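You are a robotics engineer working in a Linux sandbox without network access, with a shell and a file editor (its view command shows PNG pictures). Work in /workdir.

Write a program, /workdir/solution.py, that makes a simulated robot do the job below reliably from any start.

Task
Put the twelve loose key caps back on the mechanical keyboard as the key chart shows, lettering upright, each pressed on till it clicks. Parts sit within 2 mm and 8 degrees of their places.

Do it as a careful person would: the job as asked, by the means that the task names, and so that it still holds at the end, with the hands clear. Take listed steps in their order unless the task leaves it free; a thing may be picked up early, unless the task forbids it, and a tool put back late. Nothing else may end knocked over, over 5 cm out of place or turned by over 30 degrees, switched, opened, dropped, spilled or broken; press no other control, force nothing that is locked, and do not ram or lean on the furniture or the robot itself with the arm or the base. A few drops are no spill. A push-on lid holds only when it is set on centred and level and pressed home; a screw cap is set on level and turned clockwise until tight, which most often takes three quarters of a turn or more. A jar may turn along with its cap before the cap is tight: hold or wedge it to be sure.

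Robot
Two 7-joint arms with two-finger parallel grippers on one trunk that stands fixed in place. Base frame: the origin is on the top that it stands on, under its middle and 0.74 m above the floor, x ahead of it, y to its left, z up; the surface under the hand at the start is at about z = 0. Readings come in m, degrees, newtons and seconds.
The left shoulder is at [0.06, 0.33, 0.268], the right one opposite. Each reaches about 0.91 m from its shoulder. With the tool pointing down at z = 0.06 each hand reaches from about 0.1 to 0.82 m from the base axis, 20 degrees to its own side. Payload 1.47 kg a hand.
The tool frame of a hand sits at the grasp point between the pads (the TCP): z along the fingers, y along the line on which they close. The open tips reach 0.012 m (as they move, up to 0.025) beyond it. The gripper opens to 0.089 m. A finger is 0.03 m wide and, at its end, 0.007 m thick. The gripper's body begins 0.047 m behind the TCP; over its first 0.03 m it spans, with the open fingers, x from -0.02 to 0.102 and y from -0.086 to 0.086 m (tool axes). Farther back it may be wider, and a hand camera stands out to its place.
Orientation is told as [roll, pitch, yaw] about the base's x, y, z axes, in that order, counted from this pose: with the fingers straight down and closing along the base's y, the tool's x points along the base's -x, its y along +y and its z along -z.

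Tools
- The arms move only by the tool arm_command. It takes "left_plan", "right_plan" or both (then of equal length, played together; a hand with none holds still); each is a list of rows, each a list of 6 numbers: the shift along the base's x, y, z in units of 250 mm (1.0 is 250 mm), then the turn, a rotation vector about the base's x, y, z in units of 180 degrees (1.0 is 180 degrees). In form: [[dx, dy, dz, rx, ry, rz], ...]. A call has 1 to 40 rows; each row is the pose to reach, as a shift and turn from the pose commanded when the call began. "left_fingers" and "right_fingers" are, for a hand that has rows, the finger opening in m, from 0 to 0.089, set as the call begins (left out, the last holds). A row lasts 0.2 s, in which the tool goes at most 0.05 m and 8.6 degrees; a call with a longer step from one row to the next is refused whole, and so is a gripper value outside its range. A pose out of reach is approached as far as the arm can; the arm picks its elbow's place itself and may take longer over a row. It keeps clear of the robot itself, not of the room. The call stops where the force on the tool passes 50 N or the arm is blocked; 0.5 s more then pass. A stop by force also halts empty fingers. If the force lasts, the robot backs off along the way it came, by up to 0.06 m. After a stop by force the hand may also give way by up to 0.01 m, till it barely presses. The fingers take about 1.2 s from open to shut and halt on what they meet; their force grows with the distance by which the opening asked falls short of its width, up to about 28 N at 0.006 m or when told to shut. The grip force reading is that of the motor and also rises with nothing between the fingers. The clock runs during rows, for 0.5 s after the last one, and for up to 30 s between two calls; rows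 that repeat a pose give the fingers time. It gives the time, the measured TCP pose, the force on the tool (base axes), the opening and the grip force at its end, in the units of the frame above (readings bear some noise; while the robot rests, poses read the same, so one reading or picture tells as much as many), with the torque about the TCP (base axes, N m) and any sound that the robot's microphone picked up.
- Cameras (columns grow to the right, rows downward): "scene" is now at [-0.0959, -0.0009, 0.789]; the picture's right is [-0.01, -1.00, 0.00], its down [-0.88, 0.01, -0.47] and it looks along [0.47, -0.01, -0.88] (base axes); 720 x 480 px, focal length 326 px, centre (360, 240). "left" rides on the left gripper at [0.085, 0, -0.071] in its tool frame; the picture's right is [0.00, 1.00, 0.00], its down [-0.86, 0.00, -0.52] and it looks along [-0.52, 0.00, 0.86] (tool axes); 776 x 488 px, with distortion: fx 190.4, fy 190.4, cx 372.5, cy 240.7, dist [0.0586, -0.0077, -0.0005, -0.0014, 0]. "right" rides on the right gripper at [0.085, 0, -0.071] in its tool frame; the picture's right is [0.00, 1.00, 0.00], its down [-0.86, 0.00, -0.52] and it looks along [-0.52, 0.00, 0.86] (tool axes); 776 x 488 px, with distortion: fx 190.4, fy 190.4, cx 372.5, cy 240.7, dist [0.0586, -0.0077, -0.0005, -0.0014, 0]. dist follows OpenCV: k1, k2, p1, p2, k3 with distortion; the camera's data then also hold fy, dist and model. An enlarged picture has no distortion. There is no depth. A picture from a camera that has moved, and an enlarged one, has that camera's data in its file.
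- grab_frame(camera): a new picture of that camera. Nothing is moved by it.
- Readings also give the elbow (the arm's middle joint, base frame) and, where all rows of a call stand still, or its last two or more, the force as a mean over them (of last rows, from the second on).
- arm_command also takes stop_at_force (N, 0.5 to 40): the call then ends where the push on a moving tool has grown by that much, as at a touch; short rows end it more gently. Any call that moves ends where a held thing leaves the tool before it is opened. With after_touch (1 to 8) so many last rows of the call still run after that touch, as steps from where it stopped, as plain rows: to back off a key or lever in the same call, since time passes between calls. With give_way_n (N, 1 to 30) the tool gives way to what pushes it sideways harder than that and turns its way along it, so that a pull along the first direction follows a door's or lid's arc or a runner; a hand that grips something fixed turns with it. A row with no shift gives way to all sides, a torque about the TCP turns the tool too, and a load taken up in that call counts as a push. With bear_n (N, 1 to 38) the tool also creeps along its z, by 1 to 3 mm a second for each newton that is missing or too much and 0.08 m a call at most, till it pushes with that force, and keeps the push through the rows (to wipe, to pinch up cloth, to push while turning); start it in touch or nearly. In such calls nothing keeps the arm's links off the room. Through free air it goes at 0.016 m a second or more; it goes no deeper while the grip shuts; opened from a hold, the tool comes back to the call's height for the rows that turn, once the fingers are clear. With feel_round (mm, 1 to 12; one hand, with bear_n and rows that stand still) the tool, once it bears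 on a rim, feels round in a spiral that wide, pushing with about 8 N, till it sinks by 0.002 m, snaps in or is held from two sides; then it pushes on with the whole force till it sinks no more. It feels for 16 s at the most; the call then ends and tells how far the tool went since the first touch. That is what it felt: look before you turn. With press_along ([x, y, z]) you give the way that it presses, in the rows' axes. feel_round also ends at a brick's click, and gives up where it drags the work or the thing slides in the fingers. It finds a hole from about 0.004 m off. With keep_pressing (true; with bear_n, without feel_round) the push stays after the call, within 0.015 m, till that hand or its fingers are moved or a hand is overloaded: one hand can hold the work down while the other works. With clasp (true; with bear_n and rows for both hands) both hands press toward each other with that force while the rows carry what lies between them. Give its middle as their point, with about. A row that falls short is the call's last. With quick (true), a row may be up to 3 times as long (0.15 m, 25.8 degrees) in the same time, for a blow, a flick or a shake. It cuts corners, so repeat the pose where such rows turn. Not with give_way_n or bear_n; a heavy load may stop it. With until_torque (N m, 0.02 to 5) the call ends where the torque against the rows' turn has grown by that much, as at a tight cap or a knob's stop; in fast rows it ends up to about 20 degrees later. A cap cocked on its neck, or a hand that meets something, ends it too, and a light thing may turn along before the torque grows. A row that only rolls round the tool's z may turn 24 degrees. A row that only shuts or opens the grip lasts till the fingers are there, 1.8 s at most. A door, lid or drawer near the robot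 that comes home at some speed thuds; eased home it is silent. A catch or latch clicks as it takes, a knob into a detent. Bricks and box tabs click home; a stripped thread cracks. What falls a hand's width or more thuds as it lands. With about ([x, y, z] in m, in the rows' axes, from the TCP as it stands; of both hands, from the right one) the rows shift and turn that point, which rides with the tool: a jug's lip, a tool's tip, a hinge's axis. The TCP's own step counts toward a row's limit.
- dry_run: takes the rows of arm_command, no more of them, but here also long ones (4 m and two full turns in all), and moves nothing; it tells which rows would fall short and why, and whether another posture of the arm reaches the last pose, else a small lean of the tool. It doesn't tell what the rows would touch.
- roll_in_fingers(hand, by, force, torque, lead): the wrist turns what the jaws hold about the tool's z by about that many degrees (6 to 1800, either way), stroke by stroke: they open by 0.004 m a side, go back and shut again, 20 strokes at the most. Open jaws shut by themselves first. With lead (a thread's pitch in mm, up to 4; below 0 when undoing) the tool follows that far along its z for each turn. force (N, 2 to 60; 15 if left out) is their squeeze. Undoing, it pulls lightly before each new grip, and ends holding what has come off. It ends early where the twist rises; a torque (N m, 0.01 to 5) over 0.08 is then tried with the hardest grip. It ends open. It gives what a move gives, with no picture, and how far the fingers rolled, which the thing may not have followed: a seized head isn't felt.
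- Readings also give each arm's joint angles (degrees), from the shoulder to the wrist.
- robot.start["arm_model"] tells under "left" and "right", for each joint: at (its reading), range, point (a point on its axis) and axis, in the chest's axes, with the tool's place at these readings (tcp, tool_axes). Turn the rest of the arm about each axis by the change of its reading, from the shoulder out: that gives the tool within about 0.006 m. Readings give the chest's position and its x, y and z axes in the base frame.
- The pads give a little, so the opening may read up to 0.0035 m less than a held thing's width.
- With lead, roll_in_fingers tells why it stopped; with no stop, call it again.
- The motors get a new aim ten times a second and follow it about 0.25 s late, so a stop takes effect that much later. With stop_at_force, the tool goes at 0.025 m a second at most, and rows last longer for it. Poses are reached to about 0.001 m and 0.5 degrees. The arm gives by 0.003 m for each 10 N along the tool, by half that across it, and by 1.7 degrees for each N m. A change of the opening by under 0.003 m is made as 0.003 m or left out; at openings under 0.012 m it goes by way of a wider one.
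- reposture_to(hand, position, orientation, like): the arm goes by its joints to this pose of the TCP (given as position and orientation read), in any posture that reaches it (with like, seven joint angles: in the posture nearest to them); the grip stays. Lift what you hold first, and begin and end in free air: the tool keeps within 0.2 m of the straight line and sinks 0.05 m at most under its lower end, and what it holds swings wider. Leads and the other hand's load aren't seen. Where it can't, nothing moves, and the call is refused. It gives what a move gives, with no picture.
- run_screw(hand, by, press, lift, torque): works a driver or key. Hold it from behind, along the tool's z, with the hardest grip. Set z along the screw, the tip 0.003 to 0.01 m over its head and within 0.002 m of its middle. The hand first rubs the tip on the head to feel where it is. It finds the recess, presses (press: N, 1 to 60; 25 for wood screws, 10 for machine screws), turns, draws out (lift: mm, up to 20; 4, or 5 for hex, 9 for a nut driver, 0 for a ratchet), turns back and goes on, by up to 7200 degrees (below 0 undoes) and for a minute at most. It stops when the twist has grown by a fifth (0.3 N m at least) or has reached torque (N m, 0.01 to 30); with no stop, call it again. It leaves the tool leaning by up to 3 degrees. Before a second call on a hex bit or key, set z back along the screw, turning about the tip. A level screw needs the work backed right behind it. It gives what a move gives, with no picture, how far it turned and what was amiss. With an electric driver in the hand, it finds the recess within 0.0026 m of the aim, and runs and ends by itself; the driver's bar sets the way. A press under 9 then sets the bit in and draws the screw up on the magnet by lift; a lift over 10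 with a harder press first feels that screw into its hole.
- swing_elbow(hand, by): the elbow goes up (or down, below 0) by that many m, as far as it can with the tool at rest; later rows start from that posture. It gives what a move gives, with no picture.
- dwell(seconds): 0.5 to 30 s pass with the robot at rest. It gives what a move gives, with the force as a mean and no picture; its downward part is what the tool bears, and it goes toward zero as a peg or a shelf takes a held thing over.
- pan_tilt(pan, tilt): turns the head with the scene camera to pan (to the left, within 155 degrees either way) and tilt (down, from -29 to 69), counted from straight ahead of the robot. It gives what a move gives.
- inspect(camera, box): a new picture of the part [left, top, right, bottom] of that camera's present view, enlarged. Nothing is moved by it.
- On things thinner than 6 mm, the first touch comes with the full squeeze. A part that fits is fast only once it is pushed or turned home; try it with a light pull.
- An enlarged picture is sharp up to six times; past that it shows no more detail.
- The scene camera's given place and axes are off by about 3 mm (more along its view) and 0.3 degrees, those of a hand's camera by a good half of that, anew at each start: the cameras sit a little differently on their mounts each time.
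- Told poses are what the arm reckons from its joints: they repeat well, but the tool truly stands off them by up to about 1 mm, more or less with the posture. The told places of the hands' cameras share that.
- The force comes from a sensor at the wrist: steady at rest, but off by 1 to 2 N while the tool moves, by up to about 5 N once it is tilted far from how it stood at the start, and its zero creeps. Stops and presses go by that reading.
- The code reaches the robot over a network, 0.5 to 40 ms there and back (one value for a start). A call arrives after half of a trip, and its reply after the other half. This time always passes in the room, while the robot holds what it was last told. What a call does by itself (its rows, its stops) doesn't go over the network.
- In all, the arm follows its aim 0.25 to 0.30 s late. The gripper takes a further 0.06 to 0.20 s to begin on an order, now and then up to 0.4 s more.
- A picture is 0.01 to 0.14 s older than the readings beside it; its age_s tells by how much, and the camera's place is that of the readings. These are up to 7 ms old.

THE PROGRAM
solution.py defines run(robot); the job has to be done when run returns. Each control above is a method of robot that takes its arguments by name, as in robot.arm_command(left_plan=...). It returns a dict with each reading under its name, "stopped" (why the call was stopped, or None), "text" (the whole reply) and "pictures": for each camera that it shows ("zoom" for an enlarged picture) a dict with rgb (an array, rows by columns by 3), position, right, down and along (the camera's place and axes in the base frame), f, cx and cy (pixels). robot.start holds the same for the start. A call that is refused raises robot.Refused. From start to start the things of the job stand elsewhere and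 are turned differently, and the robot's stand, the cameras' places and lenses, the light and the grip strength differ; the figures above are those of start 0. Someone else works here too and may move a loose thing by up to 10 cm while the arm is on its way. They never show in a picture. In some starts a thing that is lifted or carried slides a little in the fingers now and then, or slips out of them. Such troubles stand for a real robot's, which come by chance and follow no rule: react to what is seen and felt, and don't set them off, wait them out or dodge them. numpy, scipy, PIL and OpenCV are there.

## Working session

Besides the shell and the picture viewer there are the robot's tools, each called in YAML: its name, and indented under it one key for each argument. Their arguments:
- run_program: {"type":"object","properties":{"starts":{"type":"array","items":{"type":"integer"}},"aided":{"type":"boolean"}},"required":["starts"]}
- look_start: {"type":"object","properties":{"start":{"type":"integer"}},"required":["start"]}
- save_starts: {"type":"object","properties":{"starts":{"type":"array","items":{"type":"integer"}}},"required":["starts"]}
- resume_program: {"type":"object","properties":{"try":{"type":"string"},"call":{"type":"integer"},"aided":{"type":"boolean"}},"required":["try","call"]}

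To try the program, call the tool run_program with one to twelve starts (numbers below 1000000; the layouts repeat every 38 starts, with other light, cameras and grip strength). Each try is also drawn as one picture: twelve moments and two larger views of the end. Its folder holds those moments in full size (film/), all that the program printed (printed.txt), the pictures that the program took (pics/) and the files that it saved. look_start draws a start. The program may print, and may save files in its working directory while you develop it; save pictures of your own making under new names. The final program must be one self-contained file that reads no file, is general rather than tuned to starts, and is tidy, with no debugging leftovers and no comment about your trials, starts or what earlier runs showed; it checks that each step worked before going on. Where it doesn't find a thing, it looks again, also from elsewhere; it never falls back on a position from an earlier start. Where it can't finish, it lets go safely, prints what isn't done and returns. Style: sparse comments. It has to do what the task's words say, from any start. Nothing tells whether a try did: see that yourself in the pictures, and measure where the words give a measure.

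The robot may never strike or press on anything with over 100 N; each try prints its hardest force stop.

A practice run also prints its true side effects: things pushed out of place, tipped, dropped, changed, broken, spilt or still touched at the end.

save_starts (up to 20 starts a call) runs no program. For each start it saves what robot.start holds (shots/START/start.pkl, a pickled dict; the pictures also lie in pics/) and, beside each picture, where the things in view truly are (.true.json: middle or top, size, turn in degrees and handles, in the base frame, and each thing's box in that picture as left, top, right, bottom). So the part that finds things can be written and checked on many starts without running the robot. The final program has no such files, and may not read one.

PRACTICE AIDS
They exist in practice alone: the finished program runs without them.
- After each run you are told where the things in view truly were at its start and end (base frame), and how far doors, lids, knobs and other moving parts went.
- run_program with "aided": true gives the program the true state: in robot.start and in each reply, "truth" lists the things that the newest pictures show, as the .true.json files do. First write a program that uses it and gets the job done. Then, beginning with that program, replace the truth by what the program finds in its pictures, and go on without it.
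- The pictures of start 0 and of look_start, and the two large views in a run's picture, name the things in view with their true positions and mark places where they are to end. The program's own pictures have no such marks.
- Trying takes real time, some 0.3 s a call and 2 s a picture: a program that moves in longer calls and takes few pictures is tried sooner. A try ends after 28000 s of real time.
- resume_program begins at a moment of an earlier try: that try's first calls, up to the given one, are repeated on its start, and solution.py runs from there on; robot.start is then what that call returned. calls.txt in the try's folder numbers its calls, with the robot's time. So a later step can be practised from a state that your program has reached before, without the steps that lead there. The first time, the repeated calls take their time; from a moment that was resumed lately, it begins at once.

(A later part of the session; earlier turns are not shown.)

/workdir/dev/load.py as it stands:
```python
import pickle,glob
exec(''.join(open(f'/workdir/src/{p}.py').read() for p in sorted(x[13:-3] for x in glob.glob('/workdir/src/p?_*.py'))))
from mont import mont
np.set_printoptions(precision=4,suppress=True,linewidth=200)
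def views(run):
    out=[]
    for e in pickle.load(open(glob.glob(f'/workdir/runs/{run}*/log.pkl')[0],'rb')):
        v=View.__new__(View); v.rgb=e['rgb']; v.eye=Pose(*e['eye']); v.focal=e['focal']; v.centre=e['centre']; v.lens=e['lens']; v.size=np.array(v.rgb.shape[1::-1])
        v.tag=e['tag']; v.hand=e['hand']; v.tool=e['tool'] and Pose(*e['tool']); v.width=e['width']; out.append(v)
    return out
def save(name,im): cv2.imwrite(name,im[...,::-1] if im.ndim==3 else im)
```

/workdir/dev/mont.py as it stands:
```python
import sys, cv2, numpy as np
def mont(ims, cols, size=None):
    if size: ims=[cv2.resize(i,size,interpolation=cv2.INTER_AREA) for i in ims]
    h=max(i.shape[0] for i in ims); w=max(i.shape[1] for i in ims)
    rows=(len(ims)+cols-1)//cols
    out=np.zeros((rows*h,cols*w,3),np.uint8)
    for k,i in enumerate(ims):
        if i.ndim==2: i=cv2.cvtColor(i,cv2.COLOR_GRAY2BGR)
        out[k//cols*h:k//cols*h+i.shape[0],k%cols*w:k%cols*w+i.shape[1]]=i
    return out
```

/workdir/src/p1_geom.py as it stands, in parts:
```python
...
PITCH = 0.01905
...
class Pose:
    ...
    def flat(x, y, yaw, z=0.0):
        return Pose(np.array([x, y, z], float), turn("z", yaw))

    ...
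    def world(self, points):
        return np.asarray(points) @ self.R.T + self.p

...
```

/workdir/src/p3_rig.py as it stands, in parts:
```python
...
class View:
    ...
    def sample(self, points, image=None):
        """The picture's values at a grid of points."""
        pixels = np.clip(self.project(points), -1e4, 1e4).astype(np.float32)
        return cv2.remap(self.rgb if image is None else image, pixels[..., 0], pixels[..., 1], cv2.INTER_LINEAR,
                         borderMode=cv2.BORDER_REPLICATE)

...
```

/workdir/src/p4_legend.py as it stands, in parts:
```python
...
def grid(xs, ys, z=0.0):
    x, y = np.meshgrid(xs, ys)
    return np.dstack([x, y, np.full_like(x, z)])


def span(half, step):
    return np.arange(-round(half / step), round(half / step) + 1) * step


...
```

View /workdir/dev/a.png

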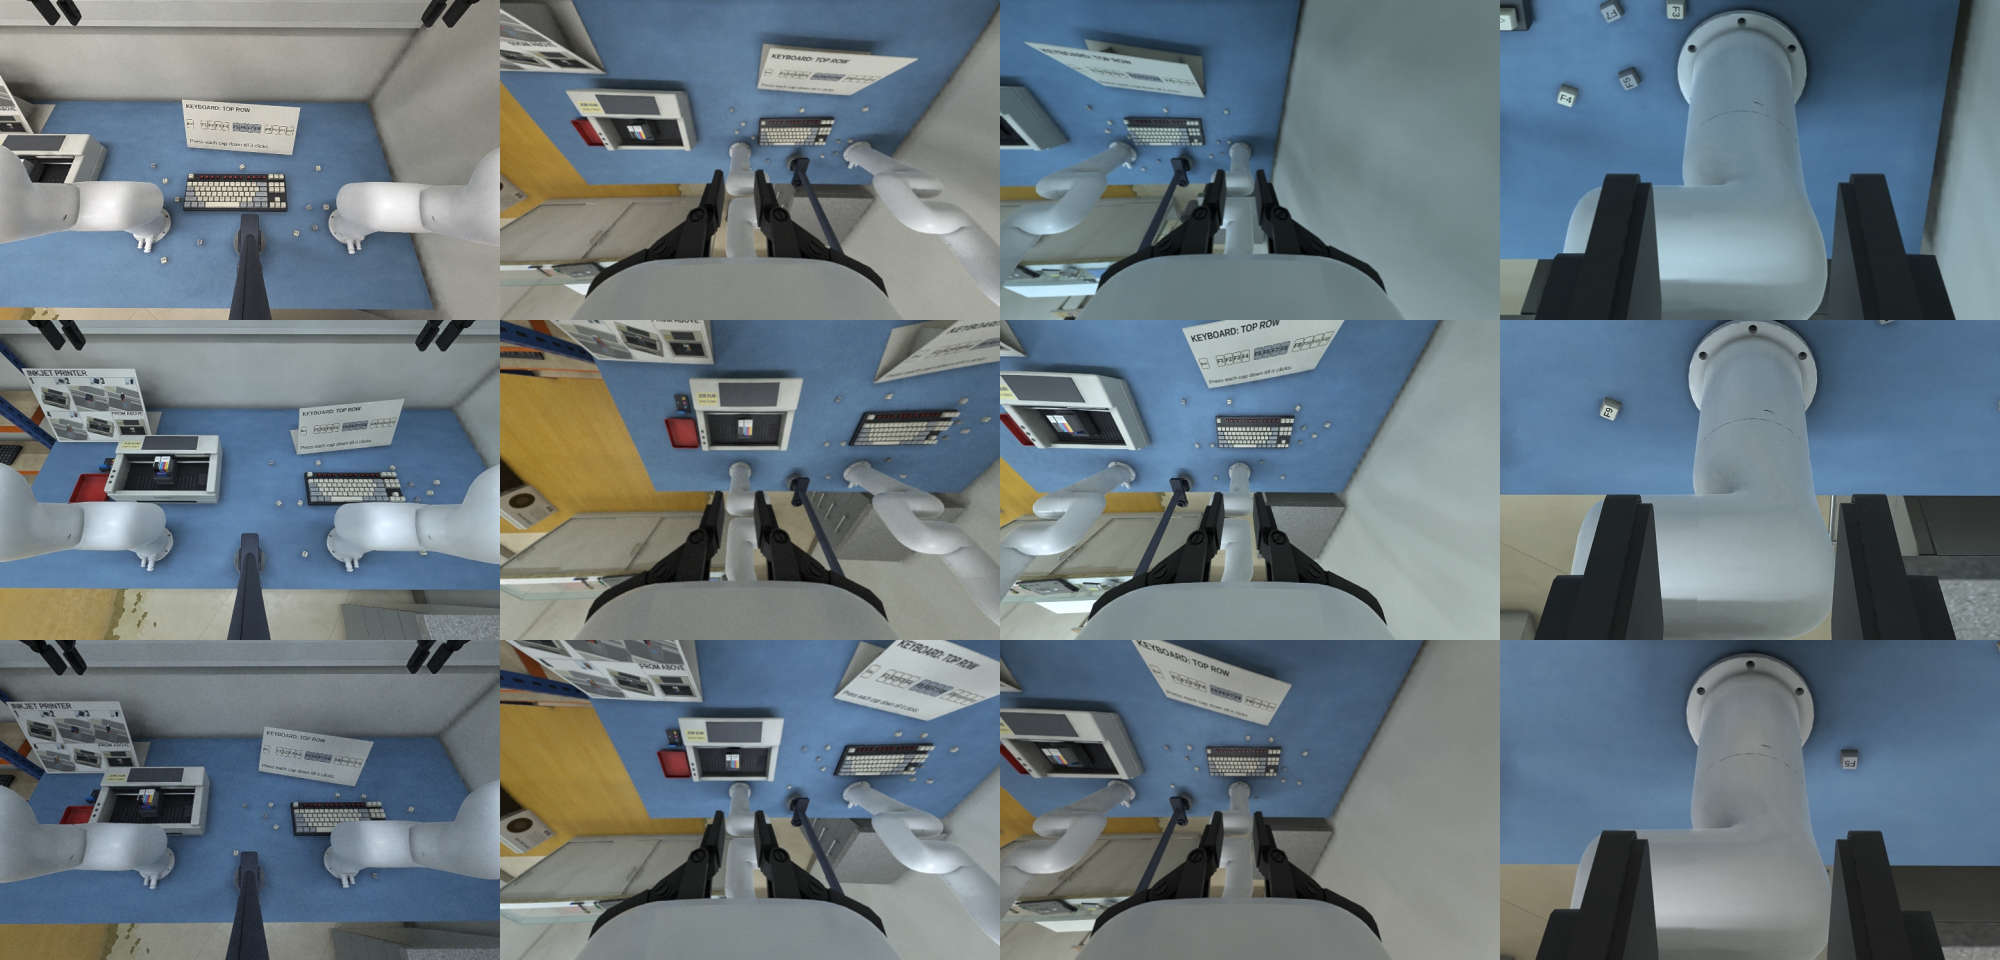

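run_program:
  starts: [5,8,11,12,17,22,26,27,30,33,34,35]
  aided: true

```text
start 5: the program ran to its end; ended at 13 s after 11 calls; force stops 0; side effects: none; picture: runs/014_start5/film.png
truly, at the start (base frame, m): key cap middle [0.168, 0.29, 0.006], turned 165.0 degrees; key cap middle [0.263, -0.256, 0.006], turned -90.0 degrees; key cap middle [0.02, -0.227, 0.006], turned 100.0 degrees; key cap middle [0.031, -0.087, 0.006], turned -98.0 degrees; key cap middle [0.403, 0.301, 0.006], turned 43.0 degrees; key cap middle [0.322, -0.04, 0.006], turned -109.0 degrees; key cap middle [-0.009, 0.245, 0.006], turned 7.0 degrees; key cap middle [0.04, 0.255, 0.006], turned 96.0 degrees; key cap middle [0.329, 0.157, 0.006], turned 169.0 degrees; key cap middle [0.143, -0.282, 0.006], turned -145.0 degrees; key cap middle [0.28, -0.115, 0.006], turned -141.0 degrees; key chart middle [0.44, 0.042, 0.089], turned -88.0 degrees; mechanical keyboard middle [0.18, 0.05, 0.018], turned -90.0 degrees; colour ink cartridge middle [0.221, 0.749, 0.11], turned -90.0 degrees; inkjet printer middle [0.24, 0.76, 0.063], turned -90.0 degrees
truly, at the end (base frame, m): key cap middle [0.235, 0.353, 0.006], turned -172.0 degrees; key cap middle [0.168, 0.29, 0.006], turned 165.0 degrees; key cap middle [0.263, -0.256, 0.006], turned -90.0 degrees; key cap middle [0.02, -0.227, 0.006], turned 100.0 degrees; key cap middle [0.031, -0.087, 0.006], turned -98.0 degrees; key cap middle [0.403, 0.301, 0.006], turned 43.0 degrees; key cap middle [0.322, -0.04, 0.006], turned -109.0 degrees; key cap middle [-0.009, 0.245, 0.006], turned 7.0 degrees; key cap middle [0.04, 0.255, 0.006], turned 96.0 degrees; key cap middle [0.329, 0.157, 0.006], turned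 169.0 degrees; key cap middle [0.143, -0.282, 0.006], turned -145.0 degrees; key cap middle [0.28, -0.115, 0.006], turned -141.0 degrees
left 1 [ -0.7 -20.    0.4  75.    0.3 124.9  -0.4]
right 1 [  0.4 -20.1  -0.3  75.1  -0.1 124.9   0.2]
T []

start 8: the program ran to its end; ended at 12 s after 11 calls; force stops 0; side effects: none; picture: runs/014_start8/film.png
truly, at the start (base frame, m): key cap middle [0.183, 0.305, 0.006], turned -109.0 degrees; key cap middle [0.332, 0.27, 0.006], turned 52.0 degrees; key cap middle [0.193, -0.316, 0.006], turned -157.0 degrees; key cap middle [0.139, -0.171, 0.006], turned 129.0 degrees; key cap middle [-0.041, -0.064, 0.006], turned 140.0 degrees; key cap middle [0.287, 0.431, 0.006], turned 146.0 degrees; key cap middle [0.161, -0.215, 0.006], turned -128.0 degrees; key cap middle [0.016, 0.084, 0.006], turned -118.0 degrees; key cap middle [0.186, 0.373, 0.006], turned 71.0 degrees; key cap middle [0.342, 0.209, 0.006], turned 105.0 degrees; key cap middle [0.295, -0.194, 0.006], turned -160.0 degrees; key cap middle [0.319, -0.261, 0.006], turned 166.0 degrees; key chart middle [0.457, 0.126, 0.089], turned -91.0 degrees; mechanical keyboard middle [0.23, 0.05, 0.018], turned -90.0 degrees
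truly, at the end (base frame, m): key cap middle [0.183, 0.305, 0.006], turned -109.0 degrees; key cap middle [0.332, 0.27, 0.006], turned 52.0 degrees; key cap middle [0.193, -0.316, 0.006], turned -157.0 degrees; key cap middle [0.139, -0.171, 0.006], turned 129.0 degrees; key cap middle [-0.041, -0.064, 0.006], turned 140.0 degrees; key cap middle [0.287, 0.431, 0.006], turned 146.0 degrees; key cap middle [0.161, -0.215, 0.006], turned -128.0 degrees; key cap middle [0.016, 0.084, 0.006], turned -118.0 degrees; key cap middle [0.186, 0.373, 0.006], turned 71.0 degrees; key cap middle [0.342, 0.209, 0.006], turned 105.0 degrees; key cap middle [0.295, -0.194, 0.006], turned -160.0 degrees; key cap middle [0.319, -0.261, 0.006], turned 166.0 degrees
left 1 [  0.2 -19.9  -0.1  74.9   0.  125.1   0.4]
right 1 [  0.6 -20.2  -0.4  75.2  -0.1 124.9   0.3]
T []

start 11: the program ran to its end; ended at 12 s after 11 calls; force stops 0; side effects: none; picture: runs/014_start11/film.png
truly, at the start (base frame, m): key cap middle [0.321, -0.079, 0.006], turned 26.0 degrees; key cap middle [0.36, -0.162, 0.006], turned -130.0 degrees; key cap middle [0.24, -0.661, 0.006], turned -154.0 degrees; key cap middle [0.11, -0.724, 0.006], turned 13.0 degrees; key cap middle [0.181, -0.449, 0.006], turned -35.0 degrees; key cap middle [0.412, -0.116, 0.006], turned -31.0 degrees; key cap middle [0.172, -0.589, 0.006], turned 85.0 degrees; key cap middle [0.148, -0.287, 0.006], turned -99.0 degrees; key cap middle [0.208, -0.105, 0.006], turned 71.0 degrees; key cap middle [0.408, -0.237, 0.006], turned 164.0 degrees; key cap middle [0.355, -0.67, 0.006], turned -94.0 degrees; key cap middle [0.382, -0.46, 0.006], turned -110.0 degrees; key chart middle [0.516, -0.338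, 0.089], turned -89.0 degrees; colour ink cartridge middle [0.321, 0.299, 0.11], turned -90.0 degrees; mechanical keyboard middle [0.28, -0.4, 0.018], turned -90.0 degrees
truly, at the end (base frame, m): key cap middle [0.321, -0.079, 0.006], turned 26.0 degrees; key cap middle [0.36, -0.162, 0.006], turned -130.0 degrees; key cap middle [0.24, -0.661, 0.006], turned -154.0 degrees; key cap middle [0.11, -0.724, 0.006], turned 13.0 degrees; key cap middle [0.181, -0.449, 0.006], turned -35.0 degrees; key cap middle [0.412, -0.116, 0.006], turned -31.0 degrees; key cap middle [0.172, -0.589, 0.006], turned 85.0 degrees; key cap middle [0.148, -0.287, 0.006], turned -99.0 degrees; key cap middle [0.208, -0.105, 0.006], turned 71.0 degrees; key cap middle [0.408, -0.237, 0.006], turned 164.0 degrees; key cap middle [0.355, -0.67, 0.006], turned -94.0 degrees; key cap middle [0.382, -0.46, 0.006], turned -110.0 degrees
left 1 [  1.8 -20.1  -1.1  75.1  -0.3 125.    0.6]
right 1 [ -0.4 -20.    0.4  75.   -0.1 125.   -0.2]
T []

start 12: the program ran to its end; ended at 12 s after 11 calls; force stops 0; side effects: none; picture: runs/014_start12/film.png
truly, at the start (base frame, m): key cap middle [0.355, 0.291, 0.006], turned 114.0 degrees; key cap middle [0.309, 0.185, 0.006], turned -86.0 degrees; key cap middle [0.17, -0.303, 0.006], turned -2.0 degrees; key cap middle [0.105, -0.255, 0.006], turned 58.0 degrees; key cap middle [0.43, 0.188, 0.006], turned 123.0 degrees; key cap middle [0.231, -0.302, 0.006], turned -135.0 degrees; key cap middle [0.113, -0.092, 0.006], turned -161.0 degrees; key cap middle [-0.032, 0.274, 0.006], turned -86.0 degrees; key cap middle [0.288, 0.235, 0.006], turned -146.0 degrees; key cap middle [0.313, -0.364, 0.006], turned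 -25.0 degrees; key cap middle [0.281, -0.308, 0.006], turned 147.0 degrees; key chart middle [0.475, -0.125, 0.089], turned -96.0 degrees; mechanical keyboard middle [0.23, -0.05, 0.018], turned -90.0 degrees
truly, at the end (base frame, m): key cap middle [0.355, 0.291, 0.006], turned 114.0 degrees; key cap middle [0.309, 0.185, 0.006], turned -86.0 degrees; key cap middle [0.22, -0.471, 0.006], turned 170.0 degrees; key cap middle [0.17, -0.303, 0.006], turned -2.0 degrees; key cap middle [0.105, -0.255, 0.006], turned 58.0 degrees; key cap middle [0.43, 0.188, 0.006], turned 123.0 degrees; key cap middle [0.231, -0.302, 0.006], turned -135.0 degrees; key cap middle [0.113, -0.092, 0.006], turned -161.0 degrees; key cap middle [-0.032, 0.274, 0.006], turned -86.0 degrees; key cap middle [0.288, 0.235, 0.006], turned -146.0 degrees; key cap middle [0.313, -0.364, 0.006], turned -25.0 degrees; key cap middle [0.281, -0.308, 0.006], turned 147.0 degrees
left 1 [  1.1 -19.8  -0.6  74.7  -0.2 125.2   0.4]
right 1 [  0.3 -20.   -0.3  75.    0.  125.    0.3]
T []

start 17: the program ran to its end; ended at 11 s after 11 calls; force stops 0; side effects: none; picture: runs/014_start17/film.png
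truly, at the start (base frame, m): key cap middle [0.407, -0.075, 0.006], turned -38.0 degrees; key cap middle [0.398, -0.183, 0.006], turned -104.0 degrees; key cap middle [0.333, -0.762, 0.006], turned -139.0 degrees; key cap middle [0.077, -0.715, 0.006], turned -29.0 degrees; key cap middle [0.176, -0.393, 0.006], turned -146.0 degrees; key cap middle [0.304, -0.134, 0.006], turned -160.0 degrees; key cap middle [0.168, -0.636, 0.006], turned -153.0 degrees; key cap middle [0.138, -0.114, 0.006], turned -171.0 degrees; key cap middle [0.202, -0.05, 0.006], turned 174.0 degrees; key cap middle [0.382, -0.299, 0.006], turned -161.0 degrees; key cap middle [0.322, -0.679, 0.006], turned -116.0 degrees; key cap middle [0.385, -0.566, 0.006], turned -161.0 degrees; colour ink cartridge middle [0.321, 0.299, 0.11], turned -90.0 degrees; black ink cartridge middle [0.321, 0.326, 0.11], turned -90.0 degrees; clogged print head middle [0.316, 0.31, 0.095], turned -90.0 degrees; inkjet printer middle [0.34, 0.31, 0.063], turned -90.0 degrees
truly, at the end (base frame, m): key cap middle [0.407, -0.075, 0.006], turned -38.0 degrees; key cap middle [0.398, -0.183, 0.006], turned -104.0 degrees; key cap middle [0.333, -0.762, 0.006], turned -139.0 degrees; key cap middle [0.077, -0.715, 0.006], turned -29.0 degrees; key cap middle [0.176, -0.393, 0.006], turned -146.0 degrees; key cap middle [0.304, -0.134, 0.006], turned -160.0 degrees; key cap middle [0.168, -0.636, 0.006], turned -153.0 degrees; key cap middle [0.138, -0.114, 0.006], turned -171.0 degrees; key cap middle [0.202, -0.05, 0.006], turned 174.0 degrees; key cap middle [0.382, -0.299, 0.006], turned -161.0 degrees; key cap middle [0.322, -0.679, 0.006], turned -116.0 degrees; key cap middle [0.385, -0.566, 0.006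], turned -161.0 degrees
left 1 [ -2.  -19.9   1.1  74.9   0.6 125.1  -0.4]
right 1 [ -0.1 -20.3   0.1  75.2   0.  124.8  -0.3]
T []

start 22: the program ran to its end; ended at 12 s after 11 calls; force stops 0; side effects: none; picture: runs/014_start22/film.png
truly, at the start (base frame, m): key cap middle [0.292, -0.038, 0.006], turned 178.0 degrees; key cap middle [0.363, -0.044, 0.006], turned 147.0 degrees; key cap middle [0.236, -0.642, 0.006], turned 28.0 degrees; key cap middle [0.08, -0.565, 0.006], turned 41.0 degrees; key cap middle [0.217, -0.52, 0.006], turned 75.0 degrees; key cap middle [0.305, 0.038, 0.006], turned -24.0 degrees; key cap middle [0.329, -0.567, 0.006], turned -136.0 degrees; key cap middle [0.16, -0.281, 0.006], turned 15.0 degrees; key cap middle [0.383, -0.167, 0.006], turned 100.0 degrees; key cap middle [0.374, -0.643, 0.006], turned 74.0 degrees; key cap middle [0.391, -0.317, 0.006], turned 64.0 degrees; key chart middle [0.511, -0.368, 0.089], turned -94.0 degrees; mechanical keyboard middle [0.28, -0.3, 0.018], turned -90.0 degrees
truly, at the end (base frame, m): key cap middle [0.292, -0.038, 0.006], turned 178.0 degrees; key cap middle [0.363, -0.044, 0.006], turned 147.0 degrees; key cap middle [0.236, -0.642, 0.006], turned 28.0 degrees; key cap middle [0.08, -0.565, 0.006], turned 41.0 degrees; key cap middle [0.217, -0.52, 0.006], turned 75.0 degrees; key cap middle [0.305, 0.038, 0.006], turned -24.0 degrees; key cap middle [0.329, -0.567, 0.006], turned -136.0 degrees; key cap middle [0.16, -0.281, 0.006], turned 15.0 degrees; key cap middle [0.09, -0.007, 0.006], turned -101.0 degrees; key cap middle [0.383, -0.167, 0.006], turned 100.0 degrees; key cap middle [0.374, -0.643, 0.006], turned 74.0 degrees;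 key cap middle [0.391, -0.317, 0.006], turned 64.0 degrees
left 1 [  1.1 -19.8  -0.7  74.8  -0.2 125.2   0.4]
right 1 [ -0.4 -20.2   0.3  75.1   0.2 124.9  -0.1]
T []

start 26: the program ran to its end; ended at 11 s after 11 calls; force stops 0; side effects: none; picture: runs/014_start26/film.png
truly, at the start (base frame, m): key cap middle [0.315, -0.017, 0.006], turned 6.0 degrees; key cap middle [0.232, -0.065, 0.006], turned -40.0 degrees; key cap middle [0.191, -0.597, 0.006], turned -115.0 degrees; key cap middle [0.139, -0.571, 0.006], turned 57.0 degrees; key cap middle [0.135, -0.26, 0.006], turned 20.0 degrees; key cap middle [0.256, 0.019, 0.006], turned -102.0 degrees; key cap middle [0.381, -0.569, 0.006], turned -5.0 degrees; key cap middle [0.111, -0.115, 0.006], turned -21.0 degrees; key cap middle [0.124, -0.054, 0.006], turned -153.0 degrees; key cap middle [0.414, -0.204, 0.006], turned -95.0 degrees; key cap middle [0.213, -0.732, 0.006], turned 170.0 degrees; key cap middle [0.32, -0.519, 0.006], turned -46.0 degrees; key chart middle [0.561, -0.291, 0.089], turned -103.0 degrees
truly, at the end (base frame, m): key cap middle [0.315, -0.017, 0.006], turned 6.0 degrees; key cap middle [0.232, -0.065, 0.006], turned -40.0 degrees; key cap middle [0.191, -0.597, 0.006], turned -115.0 degrees; key cap middle [0.139, -0.571, 0.006], turned 57.0 degrees; key cap middle [0.135, -0.26, 0.006], turned 20.0 degrees; key cap middle [0.256, 0.019, 0.006], turned -102.0 degrees; key cap middle [0.381, -0.569, 0.006], turned -5.0 degrees; key cap middle [0.111, -0.115, 0.006], turned -21.0 degrees; key cap middle [0.124, -0.054, 0.006], turned -153.0 degrees; key cap middle [0.414, -0.204, 0.006], turned -95.0 degrees; key cap middle [0.213, -0.732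, 0.006], turned 170.0 degrees; key cap middle [0.32, -0.519, 0.006], turned -46.0 degrees
left 1 [ -0.4 -20.4   0.1  75.4   0.1 124.8  -0.1]
right 1 [ -0.3 -20.    0.1  75.    0.1 125.1  -0.2]
T []

start 27: the program ran to its end; ended at 12 s after 11 calls; force stops 0; side effects: none; picture: runs/014_start27/film.png
truly, at the start (base frame, m): key cap middle [0.222, 0.144, 0.006], turned -48.0 degrees; key cap middle [0.126, -0.083, 0.006], turned -34.0 degrees; key cap middle [0.275, -0.539, 0.006], turned -109.0 degrees; key cap middle [0.136, -0.525, 0.006], turned 41.0 degrees; key cap middle [0.092, -0.44, 0.006], turned 164.0 degrees; key cap middle [0.354, -0.035, 0.006], turned 93.0 degrees; key cap middle [0.267, -0.474, 0.006], turned -97.0 degrees; key cap middle [0.062, -0.242, 0.006], turned -117.0 degrees; key cap middle [0.355, -0.246, 0.006], turned 24.0 degrees; key cap middle [0.472, -0.539, 0.006], turned -55.0 degrees; key cap middle [0.333, -0.325, 0.006], turned -63.0 degrees; key chart middle [0.486, -0.159, 0.089], turned -93.0 degrees; mechanical keyboard middle [0.23, -0.25, 0.018], turned -90.0 degrees
truly, at the end (base frame, m): key cap middle [0.222, 0.144, 0.006], turned -48.0 degrees; key cap middle [0.126, -0.083, 0.006], turned -34.0 degrees; key cap middle [0.275, -0.539, 0.006], turned -109.0 degrees; key cap middle [0.136, -0.525, 0.006], turned 41.0 degrees; key cap middle [0.092, -0.44, 0.006], turned 164.0 degrees; key cap middle [0.354, -0.035, 0.006], turned 93.0 degrees; key cap middle [0.267, -0.474, 0.006], turned -97.0 degrees; key cap middle [0.062, -0.242, 0.006], turned -117.0 degrees; key cap middle [0.079, -0.002, 0.006], turned -25.0 degrees; key cap middle [0.355, -0.246, 0.006], turned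 24.0 degrees; key cap middle [0.472, -0.539, 0.006], turned -55.0 degrees; key cap middle [0.333, -0.325, 0.006], turned -63.0 degrees
left 1 [  0.9 -20.3  -0.7  75.4  -0.1 124.8   0.2]
right 1 [ -0.3 -20.3   0.3  75.4  -0.1 124.8   0. ]
T []

start 30: the program ran to its end; ended at 11 s after 11 calls; force stops 0; side effects: none; picture: runs/014_start30/film.png
truly, at the start (base frame, m): key cap middle [0.345, -0.1, 0.006], turned -174.0 degrees; key cap middle [0.282, -0.155, 0.006], turned 29.0 degrees; key cap middle [0.245, -0.67, 0.006], turned -162.0 degrees; key cap middle [0.187, -0.667, 0.006], turned 112.0 degrees; key cap middle [0.152, -0.337, 0.006], turned 140.0 degrees; key cap middle [0.318, 0.021, 0.006], turned 150.0 degrees; key cap middle [0.16, -0.586, 0.006], turned -81.0 degrees; key cap middle [0.098, -0.249, 0.006], turned 74.0 degrees; key cap middle [0.162, -0.071, 0.006], turned 94.0 degrees; key cap middle [0.459, -0.112, 0.006], turned 26.0 degrees; key cap middle [0.401, -0.666, 0.006], turned 154.0 degrees; key cap middle [0.391, -0.604, 0.006], turned 172.0 degrees; colour ink cartridge middle [0.321, 0.299, 0.11], turned -90.0 degrees
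truly, at the end (base frame, m): key cap middle [0.345, -0.1, 0.006], turned -174.0 degrees; key cap middle [0.282, -0.155, 0.006], turned 29.0 degrees; key cap middle [0.245, -0.67, 0.006], turned -162.0 degrees; key cap middle [0.187, -0.667, 0.006], turned 112.0 degrees; key cap middle [0.152, -0.337, 0.006], turned 140.0 degrees; key cap middle [0.318, 0.021, 0.006], turned 150.0 degrees; key cap middle [0.16, -0.586, 0.006], turned -81.0 degrees; key cap middle [0.098, -0.249, 0.006], turned 74.0 degrees; key cap middle [0.162, -0.071, 0.006], turned 94.0 degrees; key cap middle [0.459, -0.112, 0.006], turned 26.0 degrees; key cap middle [0.401, -0.666, 0.006], turned 154.0 degrees; key cap middle [0.391, -0.604, 0.006], turned 172.0 degrees
left 1 [  0.3 -20.2  -0.2  75.1   0.  125.    0. ]
right 1 [ -0.9 -20.    0.6  75.    0.3 125.   -0.3]
T []

start 33: the program ran to its end; ended at 12 s after 11 calls; force stops 0; side effects: none; picture: runs/014_start33/film.png
truly, at the start (base frame, m): key cap middle [0.303, 0.304, 0.006], turned -70.0 degrees; key cap middle [0.231, 0.324, 0.006], turned -149.0 degrees; key cap middle [0.244, -0.367, 0.006], turned 84.0 degrees; key cap middle [0.238, -0.229, 0.006], turned -57.0 degrees; key cap middle [0.068, 0.075, 0.006], turned 107.0 degrees; key cap middle [0.232, 0.468, 0.006], turned -76.0 degrees; key cap middle [0.103, -0.054, 0.006], turned 139.0 degrees; key cap middle [0.007, 0.099, 0.006], turned 46.0 degrees; key cap middle [0.358, 0.11, 0.006], turned 161.0 degrees; key cap middle [0.341, -0.249, 0.006], turned -131.0 degrees; key cap middle [0.359, 0.028, 0.006], turned -72.0 degrees; key chart middle [0.482, 0.069, 0.089], turned -90.0 degrees; mechanical keyboard middle [0.23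, 0.05, 0.018], turned -90.0 degrees
truly, at the end (base frame, m): key cap middle [0.303, 0.304, 0.006], turned -70.0 degrees; key cap middle [0.231, 0.324, 0.006], turned -149.0 degrees; key cap middle [0.244, -0.367, 0.006], turned 84.0 degrees; key cap middle [0.238, -0.229, 0.006], turned -57.0 degrees; key cap middle [0.068, 0.075, 0.006], turned 107.0 degrees; key cap middle [0.232, 0.468, 0.006], turned -76.0 degrees; key cap middle [0.103, -0.054, 0.006], turned 139.0 degrees; key cap middle [0.007, 0.099, 0.006], turned 46.0 degrees; key cap middle [0.129, 0.394, 0.006], turned -173.0 degrees; key cap middle [0.358, 0.11, 0.006], turned 161.0 degrees; key cap middle [0.341, -0.249, 0.006], turned -131.0 degrees; key cap middle [0.359, 0.028, 0.006], turned -72.0 degrees
left 1 [  0.4 -19.8  -0.2  74.9  -0.1 125.    0.3]
right 1 [  2.4 -20.   -1.5  74.9  -0.6 125.1   0.7]
T []

start 34: the program ran to its end; ended at 13 s after 11 calls; force stops 0; side effects: none; picture: runs/014_start34/film.png
truly, at the start (base frame, m): key cap middle [0.158, 0.17, 0.006], turned 42.0 degrees; key cap middle [0.087, 0.076, 0.006], turned 1.0 degrees; key cap middle [0.187, -0.448, 0.006], turned -89.0 degrees; key cap middle [0.222, -0.486, 0.006], turned 3.0 degrees; key cap middle [0.048, -0.402, 0.006], turned -92.0 degrees; key cap middle [0.304, 0.166, 0.006], turned 64.0 degrees; key cap middle [0.269, -0.417, 0.006], turned -20.0 degrees; key cap middle [0.092, -0.071, 0.006], turned 29.0 degrees; key cap middle [0.245, 0.114, 0.006], turned 90.0 degrees; key cap middle [0.331, 0.055, 0.006], turned 145.0 degrees; key cap middle [0.313, -0.507, 0.006], turned -120.0 degrees; key cap middle [0.351, -0.23, 0.006], turned 130.0 degrees; key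 chart middle [0.474, -0.165, 0.089], turned -89.0 degrees; mechanical keyboard middle [0.23, -0.15, 0.018], turned -90.0 degrees
truly, at the end (base frame, m): key cap middle [0.158, 0.17, 0.006], turned 42.0 degrees; key cap middle [0.087, 0.076, 0.006], turned 1.0 degrees; key cap middle [0.187, -0.448, 0.006], turned -89.0 degrees; key cap middle [0.222, -0.486, 0.006], turned 3.0 degrees; key cap middle [0.048, -0.402, 0.006], turned -92.0 degrees; key cap middle [0.304, 0.166, 0.006], turned 64.0 degrees; key cap middle [0.269, -0.417, 0.006], turned -20.0 degrees; key cap middle [0.092, -0.071, 0.006], turned 29.0 degrees; key cap middle [0.245, 0.114, 0.006], turned 90.0 degrees; key cap middle [0.331, 0.055, 0.006], turned 145.0 degrees; key cap middle [0.313, -0.507, 0.006], turned -120.0 degrees; key cap middle [0.351, -0.23, 0.006], turned 130.0 degrees
left 1 [ -0.3 -20.3   0.2  75.4   0.  124.7   0.2]
right 1 [ -0.4 -19.9   0.   74.9   0.1 125.1  -0.3]
T []

start 35: the program ran to its end; ended at 12 s after 11 calls; force stops 0; side effects: none; picture: runs/014_start35/film.png
truly, at the start (base frame, m): key cap middle [0.392, -0.112, 0.006], turned 32.0 degrees; key cap middle [0.125, -0.107, 0.006], turned 33.0 degrees; key cap middle [0.145, -0.718, 0.006], turned 55.0 degrees; key cap middle [0.22, -0.701, 0.006], turned 97.0 degrees; key cap middle [0.041, -0.404, 0.006], turned -14.0 degrees; key cap middle [0.388, -0.059, 0.006], turned 39.0 degrees; key cap middle [0.164, -0.471, 0.006], turned -168.0 degrees; key cap middle [0.088, -0.236, 0.006], turned -104.0 degrees; key cap middle [0.251, -0.071, 0.006], turned 147.0 degrees; key cap middle [0.382, -0.336, 0.006], turned -151.0 degrees; key cap middle [0.251, -0.591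, 0.006], turned -25.0 degrees; key cap middle [0.422, -0.475, 0.006], turned 3.0 degrees; key chart middle [0.556, -0.298, 0.089], turned -84.0 degrees; mechanical keyboard middle [0.28, -0.3, 0.018], turned -90.0 degrees
truly, at the end (base frame, m): key cap middle [0.392, -0.112, 0.006], turned 32.0 degrees; key cap middle [0.125, -0.107, 0.006], turned 33.0 degrees; key cap middle [0.145, -0.718, 0.006], turned 55.0 degrees; key cap middle [0.22, -0.701, 0.006], turned 97.0 degrees; key cap middle [0.041, -0.404, 0.006], turned -14.0 degrees; key cap middle [0.388, -0.059, 0.006], turned 39.0 degrees; key cap middle [0.164, -0.471, 0.006], turned -168.0 degrees; key cap middle [0.088, -0.236, 0.006], turned -104.0 degrees; key cap middle [0.251, -0.071, 0.006], turned 147.0 degrees; key cap middle [0.382, -0.336, 0.006], turned -151.0 degrees; key cap middle [0.251, -0.591, 0.006], turned -25.0 degrees; key cap middle [0.422, -0.475, 0.006], turned 3.0 degrees
left 1 [  0.7 -20.2  -0.5  75.1  -0.2 124.8   0.4]
right 1 [ -0.4 -20.    0.3  74.9   0.1 125.   -0.4]
T []
```

```bash
cd /workdir/dev; python3 - <<'EOF'
exec(open('load.py').read())
k=Pose.flat(.23,.05,-90); ims=[]
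for s in(8,33):
  for v in views(f'014_start{s}')[1:3]:
    im=v.sample(k.world(grid(span(.21,.0005),-span(.1,.0005),.0355)))
    P=lambda x,y:(int(420+x*2000),int(200-y*2000))
    cv2.rectangle(im,P(-.181,-.072),P(.181,.072),(255,255,0),1)
    for r in np.array([-3.25,-2.25,-1.25,-.25,.75,1.75,2.25,3.25]): cv2.line(im,P(-.19,r*PITCH),P(-.17,r*PITCH),(255,0,0),1);cv2.line(im,P(.19,r*PITCH),P(.17,r*PITCH),(255,0,0),1)
    for x in(0,1,15,15.25,16.25,17.25,18.25): cv2.line(im,P((x-9.125)*PITCH,-.08),P((x-9.125)*PITCH,-.06),(255,0,0),1)
    ims.append(im)
save('a.png',mont(ims,2))
EOF
```

```text
(no output)
```

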